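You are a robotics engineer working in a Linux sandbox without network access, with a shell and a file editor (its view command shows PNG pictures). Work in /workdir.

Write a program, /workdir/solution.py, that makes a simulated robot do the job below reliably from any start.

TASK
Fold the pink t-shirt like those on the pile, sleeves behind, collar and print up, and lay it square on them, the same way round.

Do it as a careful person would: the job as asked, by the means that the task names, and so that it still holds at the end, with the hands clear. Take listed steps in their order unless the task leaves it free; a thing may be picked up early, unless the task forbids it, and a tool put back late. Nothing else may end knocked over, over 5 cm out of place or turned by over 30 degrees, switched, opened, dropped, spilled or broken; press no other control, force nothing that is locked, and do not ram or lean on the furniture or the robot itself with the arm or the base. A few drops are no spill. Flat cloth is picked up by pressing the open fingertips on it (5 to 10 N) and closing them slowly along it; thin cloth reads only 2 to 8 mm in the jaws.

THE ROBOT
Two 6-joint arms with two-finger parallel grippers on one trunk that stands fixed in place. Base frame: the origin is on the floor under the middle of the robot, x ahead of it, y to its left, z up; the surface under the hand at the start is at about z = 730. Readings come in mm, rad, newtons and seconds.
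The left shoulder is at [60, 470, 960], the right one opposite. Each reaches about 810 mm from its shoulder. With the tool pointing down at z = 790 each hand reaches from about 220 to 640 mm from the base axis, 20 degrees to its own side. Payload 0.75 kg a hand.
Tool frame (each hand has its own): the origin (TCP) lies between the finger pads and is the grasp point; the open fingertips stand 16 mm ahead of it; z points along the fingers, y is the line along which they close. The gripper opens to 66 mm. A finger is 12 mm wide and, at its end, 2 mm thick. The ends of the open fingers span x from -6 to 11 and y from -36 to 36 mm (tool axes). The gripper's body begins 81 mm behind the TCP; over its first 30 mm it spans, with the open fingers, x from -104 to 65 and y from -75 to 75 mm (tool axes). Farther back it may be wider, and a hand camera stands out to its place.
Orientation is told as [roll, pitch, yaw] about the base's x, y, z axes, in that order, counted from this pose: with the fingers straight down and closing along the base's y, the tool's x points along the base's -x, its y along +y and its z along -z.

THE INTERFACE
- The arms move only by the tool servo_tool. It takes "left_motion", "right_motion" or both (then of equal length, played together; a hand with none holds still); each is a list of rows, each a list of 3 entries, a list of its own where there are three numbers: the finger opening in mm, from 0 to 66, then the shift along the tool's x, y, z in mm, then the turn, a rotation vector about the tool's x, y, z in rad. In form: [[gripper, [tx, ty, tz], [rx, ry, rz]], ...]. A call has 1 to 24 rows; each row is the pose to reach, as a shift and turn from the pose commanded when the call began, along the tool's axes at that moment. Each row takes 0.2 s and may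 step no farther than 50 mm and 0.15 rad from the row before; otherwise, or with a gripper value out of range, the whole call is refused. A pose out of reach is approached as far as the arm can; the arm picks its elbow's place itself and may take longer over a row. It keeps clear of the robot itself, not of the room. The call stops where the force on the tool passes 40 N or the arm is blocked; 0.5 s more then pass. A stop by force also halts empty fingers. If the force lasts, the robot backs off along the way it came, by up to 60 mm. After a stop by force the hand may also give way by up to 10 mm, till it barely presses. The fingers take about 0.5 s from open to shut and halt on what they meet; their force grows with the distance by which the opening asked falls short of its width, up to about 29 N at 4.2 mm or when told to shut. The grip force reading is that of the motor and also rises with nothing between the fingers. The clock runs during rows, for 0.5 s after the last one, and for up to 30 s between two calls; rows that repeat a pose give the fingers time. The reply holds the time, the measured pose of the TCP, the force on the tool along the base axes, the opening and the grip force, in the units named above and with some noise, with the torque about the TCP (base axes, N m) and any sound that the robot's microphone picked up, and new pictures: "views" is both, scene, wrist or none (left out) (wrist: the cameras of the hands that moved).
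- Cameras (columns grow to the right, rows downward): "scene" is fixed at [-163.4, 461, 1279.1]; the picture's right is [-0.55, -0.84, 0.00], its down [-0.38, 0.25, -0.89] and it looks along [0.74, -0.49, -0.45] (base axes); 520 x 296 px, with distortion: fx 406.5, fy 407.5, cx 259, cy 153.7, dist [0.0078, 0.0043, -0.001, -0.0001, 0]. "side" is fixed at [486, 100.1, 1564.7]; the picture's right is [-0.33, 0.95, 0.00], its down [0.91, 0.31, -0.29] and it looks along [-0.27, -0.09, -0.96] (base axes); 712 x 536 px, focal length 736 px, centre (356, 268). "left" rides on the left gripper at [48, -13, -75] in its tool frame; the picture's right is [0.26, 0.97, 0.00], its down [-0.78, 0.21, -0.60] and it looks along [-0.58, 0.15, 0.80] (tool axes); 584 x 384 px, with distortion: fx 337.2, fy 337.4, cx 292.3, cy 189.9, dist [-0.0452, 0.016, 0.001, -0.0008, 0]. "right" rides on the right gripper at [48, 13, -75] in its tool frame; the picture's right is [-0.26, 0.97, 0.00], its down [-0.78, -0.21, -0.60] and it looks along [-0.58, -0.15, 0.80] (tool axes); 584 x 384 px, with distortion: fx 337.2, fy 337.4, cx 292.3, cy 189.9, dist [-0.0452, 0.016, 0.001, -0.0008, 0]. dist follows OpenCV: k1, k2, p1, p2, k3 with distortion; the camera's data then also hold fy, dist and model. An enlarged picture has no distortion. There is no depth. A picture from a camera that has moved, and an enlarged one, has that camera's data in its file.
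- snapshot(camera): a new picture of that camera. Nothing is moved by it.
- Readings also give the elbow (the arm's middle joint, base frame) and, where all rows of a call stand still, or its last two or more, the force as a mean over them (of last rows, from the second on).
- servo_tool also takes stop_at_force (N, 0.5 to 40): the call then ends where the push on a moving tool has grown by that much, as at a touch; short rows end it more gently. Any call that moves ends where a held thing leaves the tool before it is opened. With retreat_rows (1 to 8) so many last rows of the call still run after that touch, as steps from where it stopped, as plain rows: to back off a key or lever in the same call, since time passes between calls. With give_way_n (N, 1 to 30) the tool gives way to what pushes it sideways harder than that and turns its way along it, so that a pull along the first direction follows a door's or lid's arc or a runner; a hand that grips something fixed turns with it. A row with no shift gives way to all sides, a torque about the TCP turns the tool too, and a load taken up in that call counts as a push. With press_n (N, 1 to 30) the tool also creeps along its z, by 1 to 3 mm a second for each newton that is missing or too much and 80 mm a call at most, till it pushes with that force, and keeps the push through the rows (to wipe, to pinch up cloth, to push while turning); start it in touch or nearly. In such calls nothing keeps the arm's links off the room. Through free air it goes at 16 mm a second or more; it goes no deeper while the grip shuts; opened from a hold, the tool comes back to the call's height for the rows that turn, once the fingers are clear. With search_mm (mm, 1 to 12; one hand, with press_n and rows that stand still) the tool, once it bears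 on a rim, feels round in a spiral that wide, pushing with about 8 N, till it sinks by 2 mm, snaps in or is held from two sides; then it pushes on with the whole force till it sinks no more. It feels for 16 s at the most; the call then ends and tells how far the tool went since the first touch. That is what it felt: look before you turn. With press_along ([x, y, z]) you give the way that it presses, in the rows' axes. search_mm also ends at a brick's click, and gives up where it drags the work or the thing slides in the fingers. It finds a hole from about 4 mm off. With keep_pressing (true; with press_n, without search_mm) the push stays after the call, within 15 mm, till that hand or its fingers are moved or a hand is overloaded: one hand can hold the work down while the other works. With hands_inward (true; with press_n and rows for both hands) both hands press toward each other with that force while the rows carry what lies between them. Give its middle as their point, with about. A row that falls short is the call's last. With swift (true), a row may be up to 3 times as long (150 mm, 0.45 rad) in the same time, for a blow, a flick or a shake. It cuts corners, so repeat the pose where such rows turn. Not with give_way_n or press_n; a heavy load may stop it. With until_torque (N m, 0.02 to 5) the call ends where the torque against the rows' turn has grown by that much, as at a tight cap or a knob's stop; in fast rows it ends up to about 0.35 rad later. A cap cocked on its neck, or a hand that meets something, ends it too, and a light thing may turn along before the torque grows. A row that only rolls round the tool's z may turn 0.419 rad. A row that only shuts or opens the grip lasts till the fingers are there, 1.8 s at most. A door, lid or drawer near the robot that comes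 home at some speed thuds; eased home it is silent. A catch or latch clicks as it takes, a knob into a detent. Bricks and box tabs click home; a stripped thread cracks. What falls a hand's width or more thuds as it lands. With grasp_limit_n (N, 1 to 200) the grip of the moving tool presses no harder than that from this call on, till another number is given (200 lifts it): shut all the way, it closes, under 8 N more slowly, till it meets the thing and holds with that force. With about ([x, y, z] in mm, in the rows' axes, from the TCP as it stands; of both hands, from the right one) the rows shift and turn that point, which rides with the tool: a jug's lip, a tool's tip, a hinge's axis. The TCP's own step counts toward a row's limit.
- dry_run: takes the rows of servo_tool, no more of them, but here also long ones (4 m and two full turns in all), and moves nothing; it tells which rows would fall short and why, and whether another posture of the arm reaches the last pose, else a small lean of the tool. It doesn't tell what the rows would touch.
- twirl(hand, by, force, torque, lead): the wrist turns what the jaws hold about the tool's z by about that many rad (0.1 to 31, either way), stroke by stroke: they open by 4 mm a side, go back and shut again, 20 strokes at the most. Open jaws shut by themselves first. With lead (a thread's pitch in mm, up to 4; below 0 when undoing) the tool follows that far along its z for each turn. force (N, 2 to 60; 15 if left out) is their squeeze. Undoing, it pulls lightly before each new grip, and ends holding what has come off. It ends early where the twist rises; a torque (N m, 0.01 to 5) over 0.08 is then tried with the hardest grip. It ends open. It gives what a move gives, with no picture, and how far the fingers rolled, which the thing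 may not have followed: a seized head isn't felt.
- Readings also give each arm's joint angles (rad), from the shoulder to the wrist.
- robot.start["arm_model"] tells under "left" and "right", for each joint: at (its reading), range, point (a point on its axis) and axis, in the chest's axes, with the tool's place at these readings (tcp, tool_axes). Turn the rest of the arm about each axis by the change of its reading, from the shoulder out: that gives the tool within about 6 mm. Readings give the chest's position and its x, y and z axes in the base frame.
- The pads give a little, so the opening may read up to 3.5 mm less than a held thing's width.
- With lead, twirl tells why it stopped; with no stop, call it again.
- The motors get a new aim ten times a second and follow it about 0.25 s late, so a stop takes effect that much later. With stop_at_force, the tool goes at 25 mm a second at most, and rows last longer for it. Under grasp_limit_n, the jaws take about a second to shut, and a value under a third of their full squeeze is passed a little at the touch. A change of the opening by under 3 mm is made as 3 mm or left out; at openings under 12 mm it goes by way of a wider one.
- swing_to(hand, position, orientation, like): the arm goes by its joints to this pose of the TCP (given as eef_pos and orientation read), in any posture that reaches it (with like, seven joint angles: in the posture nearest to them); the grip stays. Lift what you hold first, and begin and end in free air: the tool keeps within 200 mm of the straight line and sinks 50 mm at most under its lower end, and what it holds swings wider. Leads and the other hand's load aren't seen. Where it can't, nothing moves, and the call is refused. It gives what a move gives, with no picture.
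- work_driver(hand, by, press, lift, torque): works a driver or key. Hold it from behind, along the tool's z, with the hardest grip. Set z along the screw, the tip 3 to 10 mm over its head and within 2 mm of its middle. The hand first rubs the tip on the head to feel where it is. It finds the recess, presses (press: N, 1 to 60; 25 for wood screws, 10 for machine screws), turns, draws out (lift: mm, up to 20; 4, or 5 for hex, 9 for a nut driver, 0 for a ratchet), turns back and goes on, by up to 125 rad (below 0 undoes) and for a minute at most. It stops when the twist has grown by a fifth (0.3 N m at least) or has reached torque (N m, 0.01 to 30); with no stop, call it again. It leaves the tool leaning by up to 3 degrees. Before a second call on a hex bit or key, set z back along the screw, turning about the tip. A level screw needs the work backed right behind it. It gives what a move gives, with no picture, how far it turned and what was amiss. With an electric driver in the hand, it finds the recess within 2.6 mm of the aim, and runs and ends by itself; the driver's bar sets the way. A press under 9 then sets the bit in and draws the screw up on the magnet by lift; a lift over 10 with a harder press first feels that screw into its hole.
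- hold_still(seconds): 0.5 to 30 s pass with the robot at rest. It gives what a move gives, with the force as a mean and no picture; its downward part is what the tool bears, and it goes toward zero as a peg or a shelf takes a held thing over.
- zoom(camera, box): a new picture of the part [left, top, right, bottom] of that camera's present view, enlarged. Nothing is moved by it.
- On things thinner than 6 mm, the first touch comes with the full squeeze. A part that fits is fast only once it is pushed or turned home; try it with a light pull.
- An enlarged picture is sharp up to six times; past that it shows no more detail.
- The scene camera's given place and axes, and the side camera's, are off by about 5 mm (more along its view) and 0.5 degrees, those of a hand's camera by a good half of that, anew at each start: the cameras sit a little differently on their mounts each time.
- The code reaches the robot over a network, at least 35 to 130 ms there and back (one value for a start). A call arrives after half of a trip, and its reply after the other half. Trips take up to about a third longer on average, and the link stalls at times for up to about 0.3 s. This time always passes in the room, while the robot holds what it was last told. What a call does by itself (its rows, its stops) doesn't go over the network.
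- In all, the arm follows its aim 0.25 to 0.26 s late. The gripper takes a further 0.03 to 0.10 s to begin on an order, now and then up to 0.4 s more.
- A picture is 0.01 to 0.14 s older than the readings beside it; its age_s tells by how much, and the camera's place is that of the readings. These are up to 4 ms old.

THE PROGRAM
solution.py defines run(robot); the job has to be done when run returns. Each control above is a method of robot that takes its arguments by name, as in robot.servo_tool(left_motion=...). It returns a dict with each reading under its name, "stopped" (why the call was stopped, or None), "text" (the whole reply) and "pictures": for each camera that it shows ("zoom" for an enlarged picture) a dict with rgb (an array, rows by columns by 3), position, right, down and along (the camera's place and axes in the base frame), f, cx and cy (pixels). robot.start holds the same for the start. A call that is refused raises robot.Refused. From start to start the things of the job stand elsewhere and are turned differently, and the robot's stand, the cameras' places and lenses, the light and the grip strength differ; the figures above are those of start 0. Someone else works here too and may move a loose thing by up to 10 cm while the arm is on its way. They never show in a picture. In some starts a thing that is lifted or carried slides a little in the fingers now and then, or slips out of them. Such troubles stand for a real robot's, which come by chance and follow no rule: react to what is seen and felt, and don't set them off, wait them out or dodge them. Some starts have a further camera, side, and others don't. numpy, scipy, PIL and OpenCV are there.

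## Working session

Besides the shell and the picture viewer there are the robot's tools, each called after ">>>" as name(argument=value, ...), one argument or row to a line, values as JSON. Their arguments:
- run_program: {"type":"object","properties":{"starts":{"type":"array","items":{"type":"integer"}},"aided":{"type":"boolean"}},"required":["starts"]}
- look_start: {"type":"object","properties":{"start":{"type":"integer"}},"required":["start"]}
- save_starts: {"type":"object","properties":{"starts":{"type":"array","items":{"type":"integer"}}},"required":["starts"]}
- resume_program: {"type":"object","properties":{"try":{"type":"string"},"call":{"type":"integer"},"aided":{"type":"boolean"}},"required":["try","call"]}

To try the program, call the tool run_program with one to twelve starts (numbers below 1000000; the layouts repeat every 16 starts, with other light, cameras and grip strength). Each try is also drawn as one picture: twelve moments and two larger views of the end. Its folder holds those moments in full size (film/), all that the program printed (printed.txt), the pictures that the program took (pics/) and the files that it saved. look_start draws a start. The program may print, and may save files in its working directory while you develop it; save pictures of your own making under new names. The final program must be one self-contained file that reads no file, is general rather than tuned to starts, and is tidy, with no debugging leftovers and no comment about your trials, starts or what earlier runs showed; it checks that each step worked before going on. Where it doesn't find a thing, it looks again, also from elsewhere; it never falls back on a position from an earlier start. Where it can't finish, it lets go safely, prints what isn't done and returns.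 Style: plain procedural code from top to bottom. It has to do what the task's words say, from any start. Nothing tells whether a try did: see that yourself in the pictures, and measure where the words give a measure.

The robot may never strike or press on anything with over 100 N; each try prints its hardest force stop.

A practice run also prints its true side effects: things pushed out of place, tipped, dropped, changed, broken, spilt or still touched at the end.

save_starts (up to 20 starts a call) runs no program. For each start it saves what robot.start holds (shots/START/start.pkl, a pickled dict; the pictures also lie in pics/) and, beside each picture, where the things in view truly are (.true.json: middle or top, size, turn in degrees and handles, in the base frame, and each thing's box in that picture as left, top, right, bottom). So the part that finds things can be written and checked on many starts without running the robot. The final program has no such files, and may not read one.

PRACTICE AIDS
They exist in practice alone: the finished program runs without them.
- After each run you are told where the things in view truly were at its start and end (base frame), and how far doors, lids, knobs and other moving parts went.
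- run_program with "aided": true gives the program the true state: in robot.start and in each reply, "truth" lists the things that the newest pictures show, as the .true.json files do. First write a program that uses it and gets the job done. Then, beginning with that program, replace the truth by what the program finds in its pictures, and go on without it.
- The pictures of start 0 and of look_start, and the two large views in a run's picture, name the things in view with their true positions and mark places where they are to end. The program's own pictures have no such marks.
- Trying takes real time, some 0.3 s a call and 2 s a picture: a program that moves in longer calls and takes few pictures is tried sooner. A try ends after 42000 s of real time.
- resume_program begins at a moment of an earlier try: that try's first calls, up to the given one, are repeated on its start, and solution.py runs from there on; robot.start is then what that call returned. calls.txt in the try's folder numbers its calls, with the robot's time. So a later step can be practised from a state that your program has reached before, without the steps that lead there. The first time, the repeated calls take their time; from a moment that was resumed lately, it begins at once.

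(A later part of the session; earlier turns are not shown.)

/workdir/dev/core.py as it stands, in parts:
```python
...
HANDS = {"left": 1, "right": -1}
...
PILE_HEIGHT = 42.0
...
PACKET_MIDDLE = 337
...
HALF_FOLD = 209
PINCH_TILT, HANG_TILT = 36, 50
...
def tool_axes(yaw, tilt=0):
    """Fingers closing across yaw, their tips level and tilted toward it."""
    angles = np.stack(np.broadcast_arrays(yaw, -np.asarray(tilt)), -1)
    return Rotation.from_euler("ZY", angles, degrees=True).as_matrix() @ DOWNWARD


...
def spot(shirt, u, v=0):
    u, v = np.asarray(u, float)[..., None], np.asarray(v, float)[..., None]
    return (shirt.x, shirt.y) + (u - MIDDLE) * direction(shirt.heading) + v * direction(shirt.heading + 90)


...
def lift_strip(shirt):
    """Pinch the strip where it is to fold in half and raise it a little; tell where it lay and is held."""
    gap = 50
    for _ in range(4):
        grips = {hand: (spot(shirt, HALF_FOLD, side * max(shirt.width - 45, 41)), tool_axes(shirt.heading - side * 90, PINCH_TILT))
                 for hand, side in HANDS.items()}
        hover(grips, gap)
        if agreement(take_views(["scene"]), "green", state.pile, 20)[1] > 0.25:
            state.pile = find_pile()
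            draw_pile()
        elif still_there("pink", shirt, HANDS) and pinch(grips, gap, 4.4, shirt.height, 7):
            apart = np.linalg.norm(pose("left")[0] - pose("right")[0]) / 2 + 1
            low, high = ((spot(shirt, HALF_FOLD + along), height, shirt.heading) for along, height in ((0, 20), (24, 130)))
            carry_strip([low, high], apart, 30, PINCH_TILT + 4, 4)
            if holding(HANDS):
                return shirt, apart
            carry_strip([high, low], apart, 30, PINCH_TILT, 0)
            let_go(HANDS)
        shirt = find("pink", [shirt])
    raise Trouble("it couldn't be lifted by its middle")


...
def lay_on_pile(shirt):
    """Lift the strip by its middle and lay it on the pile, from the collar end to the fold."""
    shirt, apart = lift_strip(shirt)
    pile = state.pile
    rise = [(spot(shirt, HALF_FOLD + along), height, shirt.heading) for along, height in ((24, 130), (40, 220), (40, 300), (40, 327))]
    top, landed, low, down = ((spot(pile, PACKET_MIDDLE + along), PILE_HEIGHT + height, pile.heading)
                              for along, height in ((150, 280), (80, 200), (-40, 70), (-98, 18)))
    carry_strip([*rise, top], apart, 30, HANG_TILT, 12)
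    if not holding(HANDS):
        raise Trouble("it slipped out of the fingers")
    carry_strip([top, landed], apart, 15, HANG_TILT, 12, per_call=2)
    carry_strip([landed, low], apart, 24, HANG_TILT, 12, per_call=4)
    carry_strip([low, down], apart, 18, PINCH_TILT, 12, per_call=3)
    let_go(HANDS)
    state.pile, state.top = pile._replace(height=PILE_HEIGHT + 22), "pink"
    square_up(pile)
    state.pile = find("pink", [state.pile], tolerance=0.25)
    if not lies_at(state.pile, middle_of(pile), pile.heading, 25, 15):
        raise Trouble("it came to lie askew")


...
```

```bash
cd /workdir/dev; cat tail.py v5.py; echo ------; cat sk.py; echo -----; cat me.py; echo ------; cat rs.py vw.py; ls ../runs | tail -30; df -h /workdir | tail -1
```

```text
# ================= DEV =================
import traceback, time
LAY=[(451,90),(463,142),(446,-35),(424,12),(428,103),(497,-88),(465,115),(463,129),(417,-122),(440,121),(424,167),(464,-64),(481,138),(499,-105),(449,-34),(453,50)]
_log=open('log.txt','w')
def LOG(*a): print('%5.1f'%state.reply['time_s'],*a,file=_log,flush=True)
def fmt(x):
    if isinstance(x,Shirt): return 'S(%s)'%','.join('%.0f'%v for v in x)
    if isinstance(x,np.ndarray) and x.size<16: return str(np.round(x).astype(int).tolist()).replace(' ','')
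    if isinstance(x,(float,np.floating)): return '%.2f'%x
    if isinstance(x,(tuple,list)): return '('+','.join(fmt(v) for v in x[:6] if not isinstance(v,SimpleNamespace))+')'
    if isinstance(x,dict): return '{'+','.join(k[0]+fmt(v[0] if isinstance(v,tuple) else v) for k,v in x.items())+'}'
    return str(x)[:20]
def hands_txt(): return ' '.join(f"{h[0]}{fmt(pose(h)[0])}w{state.reply[h+'_grip_width']}/{state.reply[h+'_gripper_force']:.0f}F{fmt(np.array(state.reply[h+'_ft_force']))}" for h in HANDS)
def side(tag):
    try: r=state.robot.snapshot(camera='side')
    except Exception: r=state.robot.snapshot(camera='scene')
    for t in r.get('truth') or []:
        if 'pink' in t['name']: LOG('  TRUE',tag,fmt(np.array(t['own_corners']+[t['neck']])),fmt(np.array(t['centre'])),int(t['top_z']))
        elif 'folded' in t['name'] and 'green' in t['name']: LOG('  TRUE green',fmt(np.array(t['centre'])),t.get('turn',t.get('yaw')))
def wrap(name,before=None,after=None,args=True):
    f=globals()[name]
    def g(*a,**k):
        if before: before(*a,**k)
        r=f(*a,**k)
        LOG(name,fmt(a) if args else '','->',fmt(r if r is not None else state.pile))
        if after: after(*a,**k)
        return r
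    globals()[name]=g
class Spy:
    def __init__(s,r): s.r=r; s.start=r.start; s.Refused=r.Refused
    def __getattr__(s,n): return getattr(s.r,n)
    def servo_tool(s,**k):
        r=s.r.servo_tool(**k); state.reply=r
        ex=[l for l in r['text'].split('\n') if not l.startswith(('time_s','left_','right_','chest','left joints','right joints'))]
        LOG('    .',max(len(k.get(h+'_motion') or []) for h in HANDS),'P' if 'press_n' in k else '',hands_txt(),*([r['stopped'],ex] if ex or r['stopped'] else []))
        return r
def layout(robot):
    for t in robot.start.get('truth') or []:
        if 'pink' in t['name']: return int(np.argmin(np.linalg.norm(np.array(LAY)-t['centre'][:2],axis=1)))
    return -1
_run=run
def run(robot):
    L=layout(robot); state.reply=robot.start
    V=VARIANTS.get(L,{}); globals().update(V); print('L',L,{k:(v if k not in ('RISE','FALL') else v[1]) for k,v in V.items() if k!='FALL'})
    for n in('agreement','search','refine','calibrate'): wrap(n)
    for n in('survey','find_pile','slide_shirt','fold_side','draw_pile','lay_on_pile','push_pile','stand_clear'): wrap(n,after=lambda *a,n=n,**k:side(n))
    wrap('carry_strip',after=lambda *a,**k:[LOG('  lean',[fmt(np.degrees(lean_and_yaw(h,pose(h)[1]))) for h in HANDS]),side('carry')],args=False); wrap('pinch'); wrap('let_go',before=lambda *a,**k:FILM and state.reply['left_eef_pos'][2]>765 and [side('held'),state.robot.snapshot(camera='scene')])
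    for f in EXTRA: f()
    try: (resumed if 'resumed' in globals() else _run)(Spy(robot))
    except Exception as e: traceback.print_exc(file=_log); print('ERR',repr(e))
    LOG('ERRORS',{k:np.round(v,5).tolist() for k,v in state.errors.items()}); LOG('errors',*[fmt(np.r_[e[:3],np.degrees(e[3:6]),e[6:9],np.degrees(e[9:])]) for e in state.errors.values()])
    print('t',state.reply['time_s'])
FILM=True; EXTRA=[]; VARIANTS={}
def restore(robot):
    state.robot,state.reply=robot,robot.start; state.errors={k:np.array(v) for k,v in ERR.items()}; state.wall=spot(FLAT0,449)[0]+35
    state.gap={h:(robot.start[h+'_grip_width'] if robot.start[h+'_grip_width']>12 else 0) for h in HANDS}
def clear(tag):
    move({'left':(np.array([330,330,1020.]),tool_axes(-60)),'right':(np.array([300,-470,1020.]),tool_axes(30))}); side(tag)
def zoom_at(p,r=190,cam='scene'):
    q=state.robot.snapshot(camera=cam)['pictures'][cam]
    d=np.array(p)-q['position']; z=d@q['along']; u,v=q['f']*(d@q['right'])/z+q['cx'],q['f']*(d@q['down'])/z+q['cy']; k=r*q['f']/z; H,W=np.shape(q['rgb'])[:2]
    try: state.robot.zoom(camera=cam,box=[int(max(u-k,0)),int(max(v-k,0)),int(min(u+k,W-1)),int(min(v+k,H-1))])
    except Exception as e: LOG('zoom',e)
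VARIANTS={}
------
from vw import *
R=[]
for run in sys.argv[1].split(','):
  for d in sorted(glob.glob(f'../runs/{run}_*'),key=lambda d:int(d.split('start')[1])):
    L=open(d+'/log.txt').read(); Ls=L.split('\n')
    ip=[i for i,l in enumerate(Ls) if re.search(r' pinch .*,50,4.40.*True',l)]; S=re.findall(r'lay_on_pile \(S\(([^)]*)',L)
    if not ip or not S: continue
    ip=ip[-1]; S=Shirt(*map(float,S[0].split(',')))
    hp=lambda i:np.array([json.loads(m) for m in re.findall(r'[lr](\[[^]]*\])w',Ls[i])],float)
    it=[i for i in range(ip) if ' TRUE ' in Ls[i] and 'green' not in Ls[i]][-1]; C0=np.array(json.loads(Ls[it].split()[3]),float)
    rows=[i for i in range(it,ip) if '    . ' in Ls[i]]; op=[i for i in rows if re.search(r'w(49|50)\.\d',Ls[i])]; fp=[i for i in op if ' P ' in Ls[i]][0]
    def dl(i): u,v=on_shirt(S,hp(i)[:,:2]); return u[0]-u[1]
    ic=[i for i,l in enumerate(Ls) if ' carry_strip ' in l][-4]; b=hp(ic-1); C=np.array(json.loads(Ls[ic+2].split()[3]),float)
    m=b.mean(0); e=(b[0]-b[1])[:2]; e/=np.linalg.norm(e); v=(C[:,:2]-m[:2])@e; u0,v0=on_shirt(S,C0[:,:2]); up,vp=on_shirt(S,hp(op[-1])[:,:2])
    j=[i for i,l in enumerate(Ls) if 'TRUE lay_on_pile' in l][0]; E=np.array(json.loads(Ls[j].split()[3]),float); g=[l for l in Ls if 'TRUE green' in l and float(l.split()[0])<=float(Ls[j].split()[0])][-1].split()
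    P=placed(FOLDED,np.array(json.loads(g[3])[:2],float),float(g[4])+90); ue,ve=on_shirt(P,E[:,:2])
    r=[dl(fp-1),dl(op[-1]),dl(rows[-2]),vp.mean(),b[0,2]-b[1,2],v0[4],v[4]-v0[4],v[:2].mean()-v0[:2].mean(),ve[4],ve[:2].mean(),ve[4]-v0[4]-(ve[:2].mean()-v0[:2].mean()),ue[0]-ue[1],u0[0]-u0[1]]; R.append(r)
    if len(sys.argv)>2: print(d[-11:].replace('start',''),*['%4.0f'%x for x in r])
R=np.array(R); np.set_printoptions(linewidth=200,suppress=True)
print('d_free d_open d_shut vmid dz neck0 dneckTop dhemTop neckEnd hemEnd skew hemdu hemdu0',len(R)); print(np.round(R.mean(0),1)); print(np.round(R.std(0),1)); c=np.corrcoef(R.T)
for k in (6,7,8,10): print(np.round(c[k],2))
for k in range(3): print(np.polyfit(R[:,k],R[:,10],1).round(2))
-----
# me.py RUN[,RUN..] [stage[:n]] -> packet measures in the pile's frame from the side camera; a.png with upright views
import sys,glob,re,json,numpy as np,cv2
from util import *
from scipy import ndimage
def frames(d,stage):
    L=open(d+'/log.txt').read().split('\n'); fs=[f for f in sorted(glob.glob(d+'/pics/*_side.png')) if '/000_' not in f]
    T=[i for i,l in enumerate(L) if ' TRUE ' in l and 'green' not in l]; g=None
    for k,i in enumerate(T):
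        if 'TRUE green' in L[i+1]: v=L[i+1].split(); g=np.array(json.loads(v[3])[:2],float),float(v[4])+90
        w=L[i].split()
        if re.fullmatch(stage,w[2]) and k<len(fs) and g: yield w[2],fs[k],g,np.array(json.loads(w[3]),float),int(w[5])
def measure(f,g,C,top,z=786):
    p=loadpic(f); a=np.radians(g[1]); E=np.array([[np.cos(a),np.sin(a)],[-np.sin(a),np.cos(a)]])
    U,V=np.meshgrid(np.arange(150,-151,-1.),np.arange(150,-151,-1.),indexing='ij'); P=np.dstack([g[0]+np.dstack([U,V])@E,0*U+z])-p['position']
    D=P@p['along']; X,Y=p['f']*(P@p['right'])/D+p['cx'],p['f']*(P@p['down'])/D+p['cy']
    im=cv2.remap(np.array(p['rgb'],np.uint8),X.astype('f4'),Y.astype('f4'),cv2.INTER_LINEAR); ok=im.sum(2)>0
    r=cv2.GaussianBlur(im.astype('f4'),(0,0),1)+4; red,yel=np.log(r[...,0]/r[...,1]),np.log(r[...,1]/r[...,2]); rim=ok&((abs(U)>142)|(abs(V)>142))
    red-=np.median(red[rim]); yel-=np.median(yel[rim]); m=((red-1.3*np.maximum(yel-.04,0)>.15) if z>780 else (red<-.1))&ok
    lab,n=ndimage.label(m); m=ndimage.binary_fill_holes(lab==1+np.argmax(np.bincount(lab.ravel())[1:])); cut=(ndimage.binary_dilation(m,iterations=3)&~ok).any()
    rows=[i for i in range(301) if m[i].sum()>120]; Lf=np.array([V[i][m[i]].max() for i in rows]); Rt=np.array([V[i][m[i]].min() for i in rows]); W=Lf-Rt
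    near,far=U[m].min(),U[m].max(); bw=Lf.max()-Rt.min(); n=(C[4,:2]-g[0])@E.T
    txt='size %3.0fx%3.0f w %3.0f/%3.0f/%3.0f edges L%+3.0f R%+3.0f N%+3.0f F%+3.0f out %2.0f,%2.0f fill %.2f neck %3.0f,%3.0f h%d%s'%(bw,far-near,W[-30],np.median(W),W.max(),Lf.max()-94.5,-Rt.min()-94.5,-near-114.5,far-114.5,Lf.max()-np.median(Lf),np.median(Rt)-Rt.min(),m.sum()/bw/(far-near),*n,top-772,' CUT'*int(cut))
    for k,col in((0,(0,0,255)),(25,(255,0,0))): cv2.rectangle(im,(int(55.5-k),int(35.5-k)),(int(244.5+k),int(264.5+k)),col,1)
    return txt,im
if __name__=='__main__':
    stage,*nth=(sys.argv[2] if len(sys.argv)>2 else 'stand_clear:0').split(':'); ims=[]
    for run in sys.argv[1].split(','):
        for d in sorted(glob.glob(f'/workdir/runs/{run}*'),key=lambda d:int(d.split('start')[1])):
            F=list(frames(d,stage)); F=[F[int(nth[0])]] if nth and F else F
            for tag,f,g,C,top in F:
                t,im=measure(f,g,C,top); nm=d.split('/')[-1].replace('start',''); note=open(d+'/printed.txt').readline().strip().replace("'",'').split('{')[-1][:-1].replace(' ','').replace('_TILT','')[:44]
                print(nm,'' if nth else tag,t,note); cv2.putText(im,nm+' '+('' if nth else tag),(3,296),0,.42,(200,0,0)); ims.append(im)
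    c=min(6,len(ims))
    while len(ims)%c: ims.append(ims[0]*0)
    Image.fromarray(np.vstack([np.hstack(ims[i:i+c]) for i in range(0,len(ims),c)])).save('/workdir/dev/a.png')
------
# rs.py RUN_start -> python literals of the calibration and last estimates, for resumed experiments
import sys,glob,re,json,numpy as np,core
from core import *
from util import loadpic,shot
def literals(run):
    d='/workdir/runs/'+run; L=open(d+'/log.txt').read().split('\n')
    e=[l for l in L if 'ERRORS ' in l]
    if e: errors=e[0].split('ERRORS ')[1]
    else:
        s0=shot(int(run.split('start')[1])); state.errors={"left": np.zeros(15), "right": np.zeros(15), "scene": np.zeros(6)}; V=[]
        for f in [f for f in sorted(glob.glob(d+'/pics/*.png')) if '/000_' not in f][3:10]:
            c=f[:-4].split('_')[-1]; p=loadpic(f)
            if c in HANDS:
                ax=lambda p:np.array([p['right'],p['down'],p['along']]).T; q=s0['pictures'][c]; state.reply=s0; t0,R0=reading(c)
                R=Rotation.from_matrix(ax(p)@ax(q).T@R0).as_matrix(); t=np.array(p['position'])-R@R0.T@(np.array(q['position'])-t0)
                state.reply={c+'_eef_pos':t-16*R[:,2],c+'_orientation':Rotation.from_matrix(R@DOWNWARD).as_euler('xyz')}
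            V.append(describe(c,p))
        S=Shirt(*map(int,re.search(r'survey \(\) -> S\(([^)]*)',' '.join(L))[1].split(','))); print('#',calibrate(V,S)[:3],S[:3],file=sys.stderr)
        errors=str({k:np.round(v,5).tolist() for k,v in state.errors.items()})
    g=lambda n,k=-1:'Shirt(%s)'%re.findall(r'\d '+n+r' \([^\n]*-> S\(([^)]*)\)','\n'.join(L))[k]
    return f"ERR={errors}\nFLAT0={g('survey')}\nSTRIP={g('slide_shirt')}\nPILE={g('draw_pile')}\nHOME={g('find_pile')}\n"
if __name__=='__main__': print(literals(sys.argv[1]))
# views rebuilt from a run's saved pictures
import sys,glob,re,json,numpy as np,core
from core import *
from util import loadpic,shot
S0=shot(0)
def view_of(f,d):
    c=f[:-4].split('_')[-1]; p=loadpic(f)
    if c in HANDS:
        ax=lambda p:np.array([p['right'],p['down'],p['along']]).T; q=S0['pictures'][c]; state.reply=S0; t0,R0=reading(c)
        R=Rotation.from_matrix(ax(p)@ax(q).T@R0).as_matrix(); t=np.array(p['position'])-R@R0.T@(np.array(q['position'])-t0)
        state.reply={c+'_eef_pos':t-16*R[:,2],c+'_orientation':Rotation.from_matrix(R@DOWNWARD).as_euler('xyz')}
    return describe(c,p)
def setup(d):
    L=open(d+'/log.txt').read(); state.errors={k:np.array(v) for k,v in eval(re.search(r'ERRORS (.*)',L)[1]).items()}; state.wall=700
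    return L,(lambda n,k=-1:Shirt(*map(float,re.findall(r'\d '+n+r' \([^\n]*-> S\(([^)]*)\)',L)[k].split(','))))
def before_stage(d,L,stage,n):
    T=[l.split()[2] for l in L.split('\n') if ' TRUE ' in l and 'green' not in l]; fs=[f for f in sorted(glob.glob(d+'/pics/*.png')) if '/000_' not in f]
    sd=[i for i,f in enumerate(fs) if f.endswith('_side.png')]; k=sd[T.index(stage)]
    return fs[k-n:k]
038_start57
038_start58
038_start61
039_start61
040_start61
041_start48
042_start59
042_start60
042_start62
042_start63
042_start64
042_start65
042_start66
042_start67
042_start68
042_start69
042_start72
042_start77
043_start70
043_start71
043_start73
043_start74
043_start75
043_start76
043_start78
043_start79
043_start80
043_start81
043_start82
043_start85
/dev/vda        252G  2.8G   79G   4% /
```

```bash
cd /workdir/dev; sed -i "s/w(49|50)\\\\.\\\\d/w(4[789]|5[012])\\\\.\\\\d/" sk.py; grep -n "4\[789\]" sk.py | cut -c1-160; for r in 038 042 043; do python3 sk.py $r v 2>&1 | tail -22; done
```

```text
11:    rows=[i for i in range(it,ip) if '    . ' in Ls[i]]; op=[i for i in rows if re.search(r'w(4[789]|5[012])\.\d',Ls[i])]; fp=[i for i in op if ' P ' in Ls[i
038_48   -2   -2   -2    0    4  -11  -28   -4  -30   -7  -19  -16   10
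038_49   -4   -4   -4    2    1   -9  -17   -9  -26   -9   -5  -35    5
038_50    0   -4   -4    3    2  -10   24   12    0   -1   13   13   13
038_51    1    2   -1    1   -1   -8    2   -5  -12   -2    1   -1    3
038_52   -1   -2   -3    3    0  -10  -12    3  -24    8  -17  -47   14
038_53   -3   -1   -2    1    2  -15  -18   -5  -15    3   -5  -27    8
038_54   -0   -4   -6    2    3  -17   10    5  -14    1    4  -11   11
038_55   -2   -3   -3    3    5   -7   15   13   -7   13   -3   14    6
038_56    1    3    2   -2    4  -21   10   -6  -15   -9   15  -23    8
038_57    3    4    1    0    1    1   10    0   -1   -3   14  -13    2
038_58   -2   -4   -6    2    1    1   -4    9  -13   11  -22   -7    8
038_61    4    4    4    2    5    1   -6    9   -4   11  -10   10    1
d_free d_open d_shut vmid dz neck0 dneckTop dhemTop neckEnd hemEnd skew hemdu hemdu0 12
[ -0.4  -0.9  -2.1   1.4   2.2  -8.8  -1.1   1.8 -13.4   1.5  -2.8 -11.8   7.4]
[ 2.4  2.9  2.8  1.2  1.9  6.6 14.8  7.4  9.3  7.6 12.3 18.4  4. ]
[ 0.44  0.06 -0.02  0.08  0.1  -0.01  1.    0.54  0.79  0.13  0.74  0.6   0.02]
[ 0.21 -0.23 -0.15  0.62  0.32  0.42  0.54  1.    0.6   0.78 -0.09  0.66  0.17]
[ 0.62  0.35  0.29  0.13  0.13  0.42  0.79  0.6   1.    0.35  0.58  0.73 -0.34]
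[ 0.44  0.34  0.23 -0.38  0.04 -0.3   0.74 -0.09  0.58 -0.43  1.    0.23 -0.12]
[ 2.27 -1.91]
[ 1.42 -1.61]
[ 1.02 -0.73]
042_59    1    1    0    1   -5   -6   -5   -8  -15  -10    4  -13    5
042_60   -2   -2    0    1   -3    1  -11   -4   -8   -6   -7   -1    2
042_62    0    3    5    0   -7   -6  -11   -4    1   17    1   -9    4
042_63   -3   -3   -2    1   -3   -4  -15    7  -24   13  -30   -2    5
042_64    0   -0   -3    0   -5   -8  -16   -6  -11    3   -2  -27    3
042_65   -0   -0   -1    1   -8   -4  -13    3   -5    3   -8   23    2
042_66    1   -0   -1    2   -3   -1   13   -7   -5   -3   11    2    2
042_67   -1   -2   -2    0   -6   -2  -14   -1    0   -8    9   23    0
042_68   -1    0   -3   -1   -3   -4  -17    5  -16    7  -16    9    6
042_69   -1   -1   -3    2    1  -14   -7    4  -27    7  -12   -4    2
042_72   -1    1    2    1   -3   -3  -10   -4    3    9    3   14    2
042_77   -1    1    1    1   -1  -12  -21   -5  -21   -1  -10   14   -1
d_free d_open d_shut vmid dz neck0 dneckTop dhemTop neckEnd hemEnd skew hemdu hemdu0 12
[ -0.7  -0.2  -0.5   0.8  -3.8  -5.2 -10.5  -1.6 -10.7   2.6  -4.8   2.2   2.7]
[ 1.2  1.4  2.2  0.8  2.4  4.2  8.2  4.9  9.5  8.  11.1 14.4  1.9]
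[ 0.56 -0.03  0.02  0.63  0.06  0.27  1.   -0.33  0.2  -0.24  0.52 -0.14  0.08]
[-0.61 -0.49 -0.44 -0.04  0.12 -0.09 -0.33  1.   -0.39  0.5  -0.75  0.33  0.21]
[ 0.3   0.28  0.52 -0.34 -0.66  0.63  0.2  -0.39  1.   -0.08  0.71  0.28 -0.16]
[ 0.69  0.4   0.31 -0.02 -0.34  0.27  0.52 -0.75  0.71 -0.51  1.    0.03 -0.29]
[ 6.48 -0.56]
[ 3.11 -4.36]
[ 1.51 -4.02]
043_70   -8   -5   -6    2   -5   -4   -2   -4  -19   -3   -7  -10    6
043_71   -4   -2   -1    2   -1   -3  -27   11  -28   17  -41   -1    4
043_73   -4   -3   -4    3    0   -6  -16    8  -26    1  -19   -7    7
043_74   -3   -4   -6    2    1  -10   -1    9  -19   -3   -6  -14    6
043_75   -5   -3   -6    2    1  -17    3    4  -26    2   -5   -4    3
043_76   -5   -3   -5    0    0  -10    6  -12  -15  -10   11    9    7
043_78   -1   -2   -1    1    1    3  -16   -1  -14   -3   -7    5    9
043_79   -4   -1   -1    1   -2  -18  -13   20  -31   19  -34   -2    5
043_80   -3   -2   -4    2   -1  -16    6   -8  -19   -6    8  -14   18
043_81   -1   -2   -4    2   -7  -12  -27   26  -16   12  -40   -3   -6
043_82   -3   -3   -5    2   -2   -8  -11   18  -11   17  -28   -8    9
043_85    0    1    1    1   -3   -9  -12   -8   -8   -5    8  -17    3
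d_free d_open d_shut vmid dz neck0 dneckTop dhemTop neckEnd hemEnd skew hemdu hemdu0 12
[ -3.4  -2.4  -3.4   1.6  -1.5  -9.1  -9.    5.3 -19.5   3.2 -13.3  -5.4   5.7]
[ 2.   1.5  2.3  0.7  2.4  5.9 11.2 11.7  6.8  9.9 17.8  7.6  5.2]
[-0.42 -0.34 -0.58 -0.05  0.4  -0.37  1.   -0.64  0.12 -0.66  0.8  -0.15  0.54]
[ 0.1  -0.08  0.    0.35 -0.33 -0.18 -0.64  1.   -0.34  0.87 -0.91  0.04 -0.49]
[ 0.54  0.19 -0.05 -0.35 -0.23  0.29  0.12 -0.34  1.   -0.4   0.45 -0.18  0.04]
[ 0.02  0.03 -0.19 -0.26  0.36 -0.04  0.8  -0.91  0.45 -0.92  1.   -0.19  0.46]
[  0.2  -12.64]
[  0.31 -12.57]
[ -1.5  -18.46]
```

```bash
cd /workdir/dev; rm -f a.png; python3 me.py 038,042,043 | cut -c1-130; diff core_042.py core.py; diff core_029.py core_042.py | head -80
```

```text
038_48  size 195x240 w 180/182/188 edges L -2 R +8 N+12 F -0 out  4, 7 fill 0.86 neck 100,-30 h41 
038_49  size 199x239 w 187/190/197 edges L +0 R+10 N +4 F +6 out  5, 3 fill 0.89 neck 100,-26 h40 
038_50  size 199x231 w 166/188/197 edges L +6 R +4 N +6 F -4 out 10, 3 fill 0.86 neck  97,  0 h48 
038_51  size 190x232 w 173/178/190 edges L +0 R +0 N +8 F -6 out  8, 3 fill 0.88 neck  96,-12 h43 
038_52  size 200x232 w 189/186/194 edges L +2 R +8 N +6 F -4 out  6,11 fill 0.86 neck  97,-24 h41 
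038_53  size 193x233 w 178/183/188 edges L +8 R -4 N -4 F +8 out  5, 5 fill 0.89 neck  98,-15 h43 
038_54  size 209x225 w 195/196/203 edges L+14 R +6 N +8 F-12 out  6, 6 fill 0.87 neck  88,-14 h39 
038_55  size 197x235 w 185/188/193 edges L+14 R -6 N +4 F +2 out  7, 3 fill 0.90 neck 101, -7 h41 
038_56  size 193x232 w 176/182/191 edges L +4 R -0 N +8 F -6 out  2, 9 fill 0.88 neck  94,-15 h41 
038_57  size 194x230 w 188/186/191 edges L +8 R -2 N+12 F-12 out  6, 2 fill 0.90 neck  90, -1 h38 
038_58  size 195x240 w 173/183/194 edges L -0 R +6 N +6 F +6 out  4,10 fill 0.87 neck 102,-13 h40 
038_61  size 190x229 w 177/181/190 edges L -4 R +6 N +6 F -6 out  3, 5 fill 0.89 neck  95, -4 h45 
042_59  size 195x233 w 168/179/194 edges L -4 R+10 N +2 F +2 out  5,10 fill 0.86 neck 102,-15 h35 CUT 
042_60  size 205x254 w 178/187/205 edges L +6 R+10 N -6 F+32 out 11, 7 fill 0.87 neck 121, -8 h39 
042_62  size 230x238 w 194/204/229 edges L+20 R+20 N +2 F +8 out 16,11 fill 0.83 neck 106,  1 h43 
042_63  size 213x234 w 179/192/211 edges L+12 R+12 N +2 F +2 out 19, 3 fill 0.83 neck 101,-24 h38 
042_64  size 204x239 w 191/194/198 edges L+10 R +6 N +8 F +2 out  6, 6 fill 0.88 neck 102,-11 h37 
042_65  size 194x236 w 158/181/193 edges L +4 R +0 N +4 F +4 out  9, 4 fill 0.86 neck 103, -5 h41 CUT 
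042_66  size 191x230 w 170/183/190 edges L -0 R +2 N -2 F +2 out  4, 6 fill 0.89 neck 106, -5 h42 
042_67  size 206x232 w 177/186/206 edges L +4 R+12 N -0 F +4 out 14, 6 fill 0.87 neck 101,  0 h36 
042_68  size 208x238 w 185/195/205 edges L+14 R +6 N+16 F -8 out 13, 4 fill 0.87 neck 100,-16 h34 
042_69  size 203x233 w 180/191/200 edges L +6 R +8 N -0 F +4 out  6, 6 fill 0.88 neck 105,-27 h34 
042_72  size 190x237 w 177/185/190 edges L+14 R-12 N +8 F +0 out  4, 1 fill 0.92 neck 104,  3 h35 
042_77  size 204x233 w 170/187/204 edges L -4 R+20 N -2 F +6 out  8, 9 fill 0.85 neck 104,-21 h35 
043_70  size 199x232 w 182/190/199 edges L -2 R+12 N +6 F -2 out  5, 4 fill 0.89 neck  99,-19 h39 
043_71  size 201x237 w 187/176/191 edges L -2 R+14 N -0 F +8 out 21,10 fill 0.58 neck 102,-28 h39 CUT 
043_73  size 203x236 w 193/195/199 edges L +2 R+12 N +2 F +6 out  4, 5 fill 0.88 neck 101,-26 h38 
043_74  size 206x228 w 186/196/205 edges L+12 R +4 N +2 F -2 out  2, 7 fill 0.87 neck  96,-19 h40 CUT 
043_75  size 217x231 w 178/198/216 edges L+12 R+16 N +4 F -2 out 17, 4 fill 0.83 neck 100,-26 h37 
043_76  size 205x242 w 179/194/204 edges L +6 R+10 N +2 F+10 out  5, 7 fill 0.87 neck 106,-15 h33 
043_78  size 193x233 w 182/181/184 edges L -2 R +6 N -0 F +4 out  6, 8 fill 0.88 neck 105,-14 h43 
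043_79  size 210x244 w 195/198/208 edges L +8 R+12 N +8 F +8 out  8, 4 fill 0.86 neck 100,-31 h39 
043_80  size 194x246 w 170/188/192 edges L +4 R +0 N +8 F+10 out  3, 3 fill 0.88 neck 102,-19 h38 CUT 
043_81  size 204x237 w 153/194/203 edges L -0 R+16 N -2 F+10 out  4, 5 fill 0.85 neck 106,-16 h35 CUT 
043_82  size 214x236 w 185/198/214 edges L+20 R +6 N +8 F -0 out 13, 3 fill 0.86 neck 101,-11 h38 
043_85  size 190x236 w 175/181/187 edges L -0 R +2 N +6 F +0 out  6, 4 fill 0.89 neck  98, -8 h43 
49,50c49,50
< SIDE_FOLDS = ((76, 69, [(148, 163), (126, 121), (62, 46), (12, 17), (-16, 12)]),
<               (78, 78, [(145, 158), (123, 116), (42, 54), (4, 24), (-8, 12)]))
---
> SIDE_FOLDS = ((74, 70, [(148, 163), (126, 121), (62, 46), (12, 17), (-16, 12)]),
>               (78, 74, [(145, 158), (123, 116), (42, 54), (4, 24), (-8, 12)]))
54c54
< PINCH_TILT, HANG_TILT = 36, 49
---
> PINCH_TILT, HANG_TILT = 36, 50
768c768
<                               for along, height in ((165, 280), (95, 200), (-25, 70), (-99, 18)))
---
>                               for along, height in ((150, 280), (80, 200), (-40, 70), (-98, 18)))
47,49c47,50
< # For each side fold: the line's v at the hem and at the shoulder, how far the hands go
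< # inward and upward from it, and how far past it they come back.
< SIDE_FOLDS = ((76, 72, 148, 163, 16), (79, 74, 145, 158, 8))
---
> # For each side fold: the line's v at the hem and at the shoulder, and the hands' way from
> # their highest point back to it, as (inward, upward). The second stays tauter, to spare the first.
> SIDE_FOLDS = ((76, 69, [(148, 163), (126, 121), (62, 46), (12, 17), (-16, 12)]),
>               (78, 78, [(145, 158), (123, 116), (42, 54), (4, 24), (-8, 12)]))
672c673,674
<     at_hem, at_shoulder, reach, lift, beyond = SIDE_FOLDS[shirt.folds]
---
>     at_hem, at_shoulder, fall = SIDE_FOLDS[shirt.folds]
>     reach, lift = fall[0]
674d675
<     fall = [(reach, lift), (reach - 22, lift - 42), (0.42 * reach, 46), (12, 17), (-beyond, 12)]
767c768
<                               for along, height in ((135, 280), (65, 200), (-55, 70), (-95, 18)))
---
>                               for along, height in ((165, 280), (95, 200), (-25, 70), (-99, 18)))
```

View /workdir/dev/a.png

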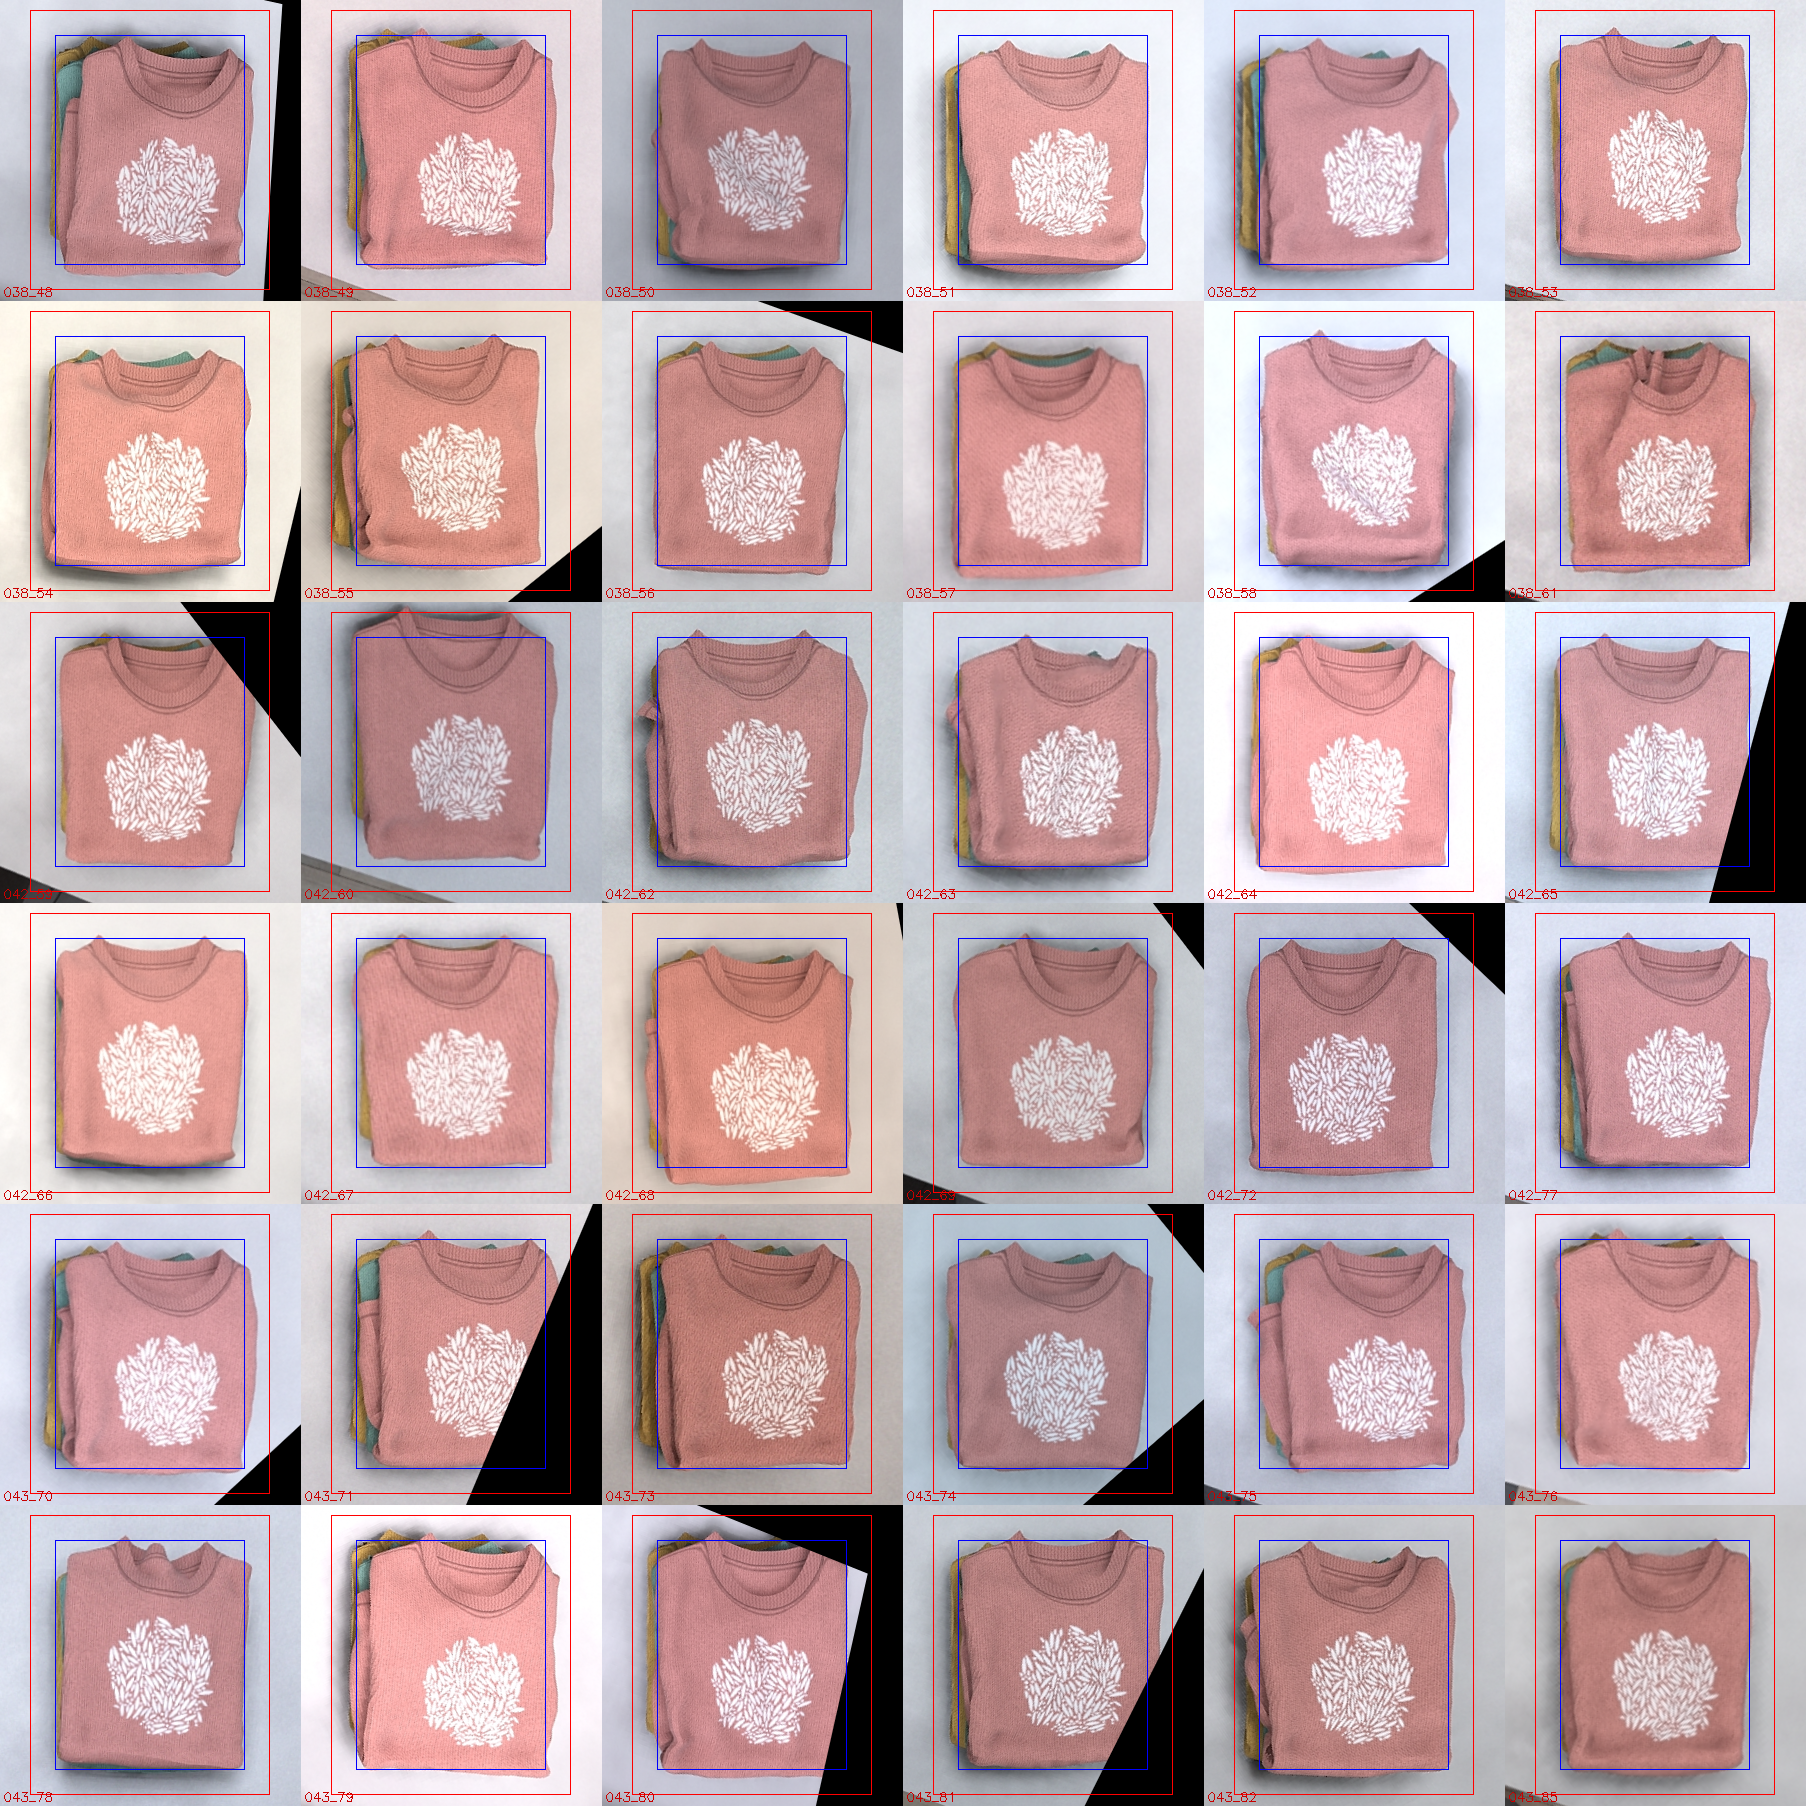

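```bash
cd /workdir/dev; cp core.py core_043.py; python3 - <<'E'
s=open('core.py').read()
s=s.replace("SIDE_FOLDS = ((74, 70,","SIDE_FOLDS = ((75, 71,")
s=s.replace("PINCH_TILT, HANG_TILT = 36, 50","PINCH_TILT, HANG_TILT = 36, 49")
s=s.replace("""        grips = {hand: (spot(shirt, HALF_FOLD, side * max(shirt.width - 45, 41)), tool_axes(shirt.heading - side * 90, PINCH_TILT))
                 for hand, side in HANDS.items()}""","""        grips = {hand: (spot(shirt, HALF_FOLD + side, side * max(shirt.width - 45, 41)), tool_axes(shirt.heading - side * 90, PINCH_TILT))
                 for hand, side in HANDS.items()}""")
s=s.replace("""    top, landed, low, down = ((spot(pile, PACKET_MIDDLE + along), PILE_HEIGHT + height, pile.heading)
                              for along, height in ((150, 280), (80, 200), (-40, 70), (-98, 18)))""","""    top, landed, low, down = ((spot(pile, PACKET_MIDDLE + along, aside), PILE_HEIGHT + height, pile.heading)
                              for along, aside, height in ((145, 8, 280), (75, 7, 200), (-45, 3, 70), (-97, 0, 18)))""")
open('core.py','w').write(s)
E
diff core_043.py core.py; cat core.py tail.py v5.py > ../solution.py; python3 -c "import ast;ast.parse(open('../solution.py').read())"
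```

```text
49c49
< SIDE_FOLDS = ((74, 70, [(148, 163), (126, 121), (62, 46), (12, 17), (-16, 12)]),
---
> SIDE_FOLDS = ((75, 71, [(148, 163), (126, 121), (62, 46), (12, 17), (-16, 12)]),
54c54
< PINCH_TILT, HANG_TILT = 36, 50
---
> PINCH_TILT, HANG_TILT = 36, 49
732c732
<         grips = {hand: (spot(shirt, HALF_FOLD, side * max(shirt.width - 45, 41)), tool_axes(shirt.heading - side * 90, PINCH_TILT))
---
>         grips = {hand: (spot(shirt, HALF_FOLD + side, side * max(shirt.width - 45, 41)), tool_axes(shirt.heading - side * 90, PINCH_TILT))
767,768c767,768
<     top, landed, low, down = ((spot(pile, PACKET_MIDDLE + along), PILE_HEIGHT + height, pile.heading)
<                               for along, height in ((150, 280), (80, 200), (-40, 70), (-98, 18)))
---
>     top, landed, low, down = ((spot(pile, PACKET_MIDDLE + along, aside), PILE_HEIGHT + height, pile.heading)
>                               for along, aside, height in ((145, 8, 280), (75, 7, 200), (-45, 3, 70), (-97, 0, 18)))
```

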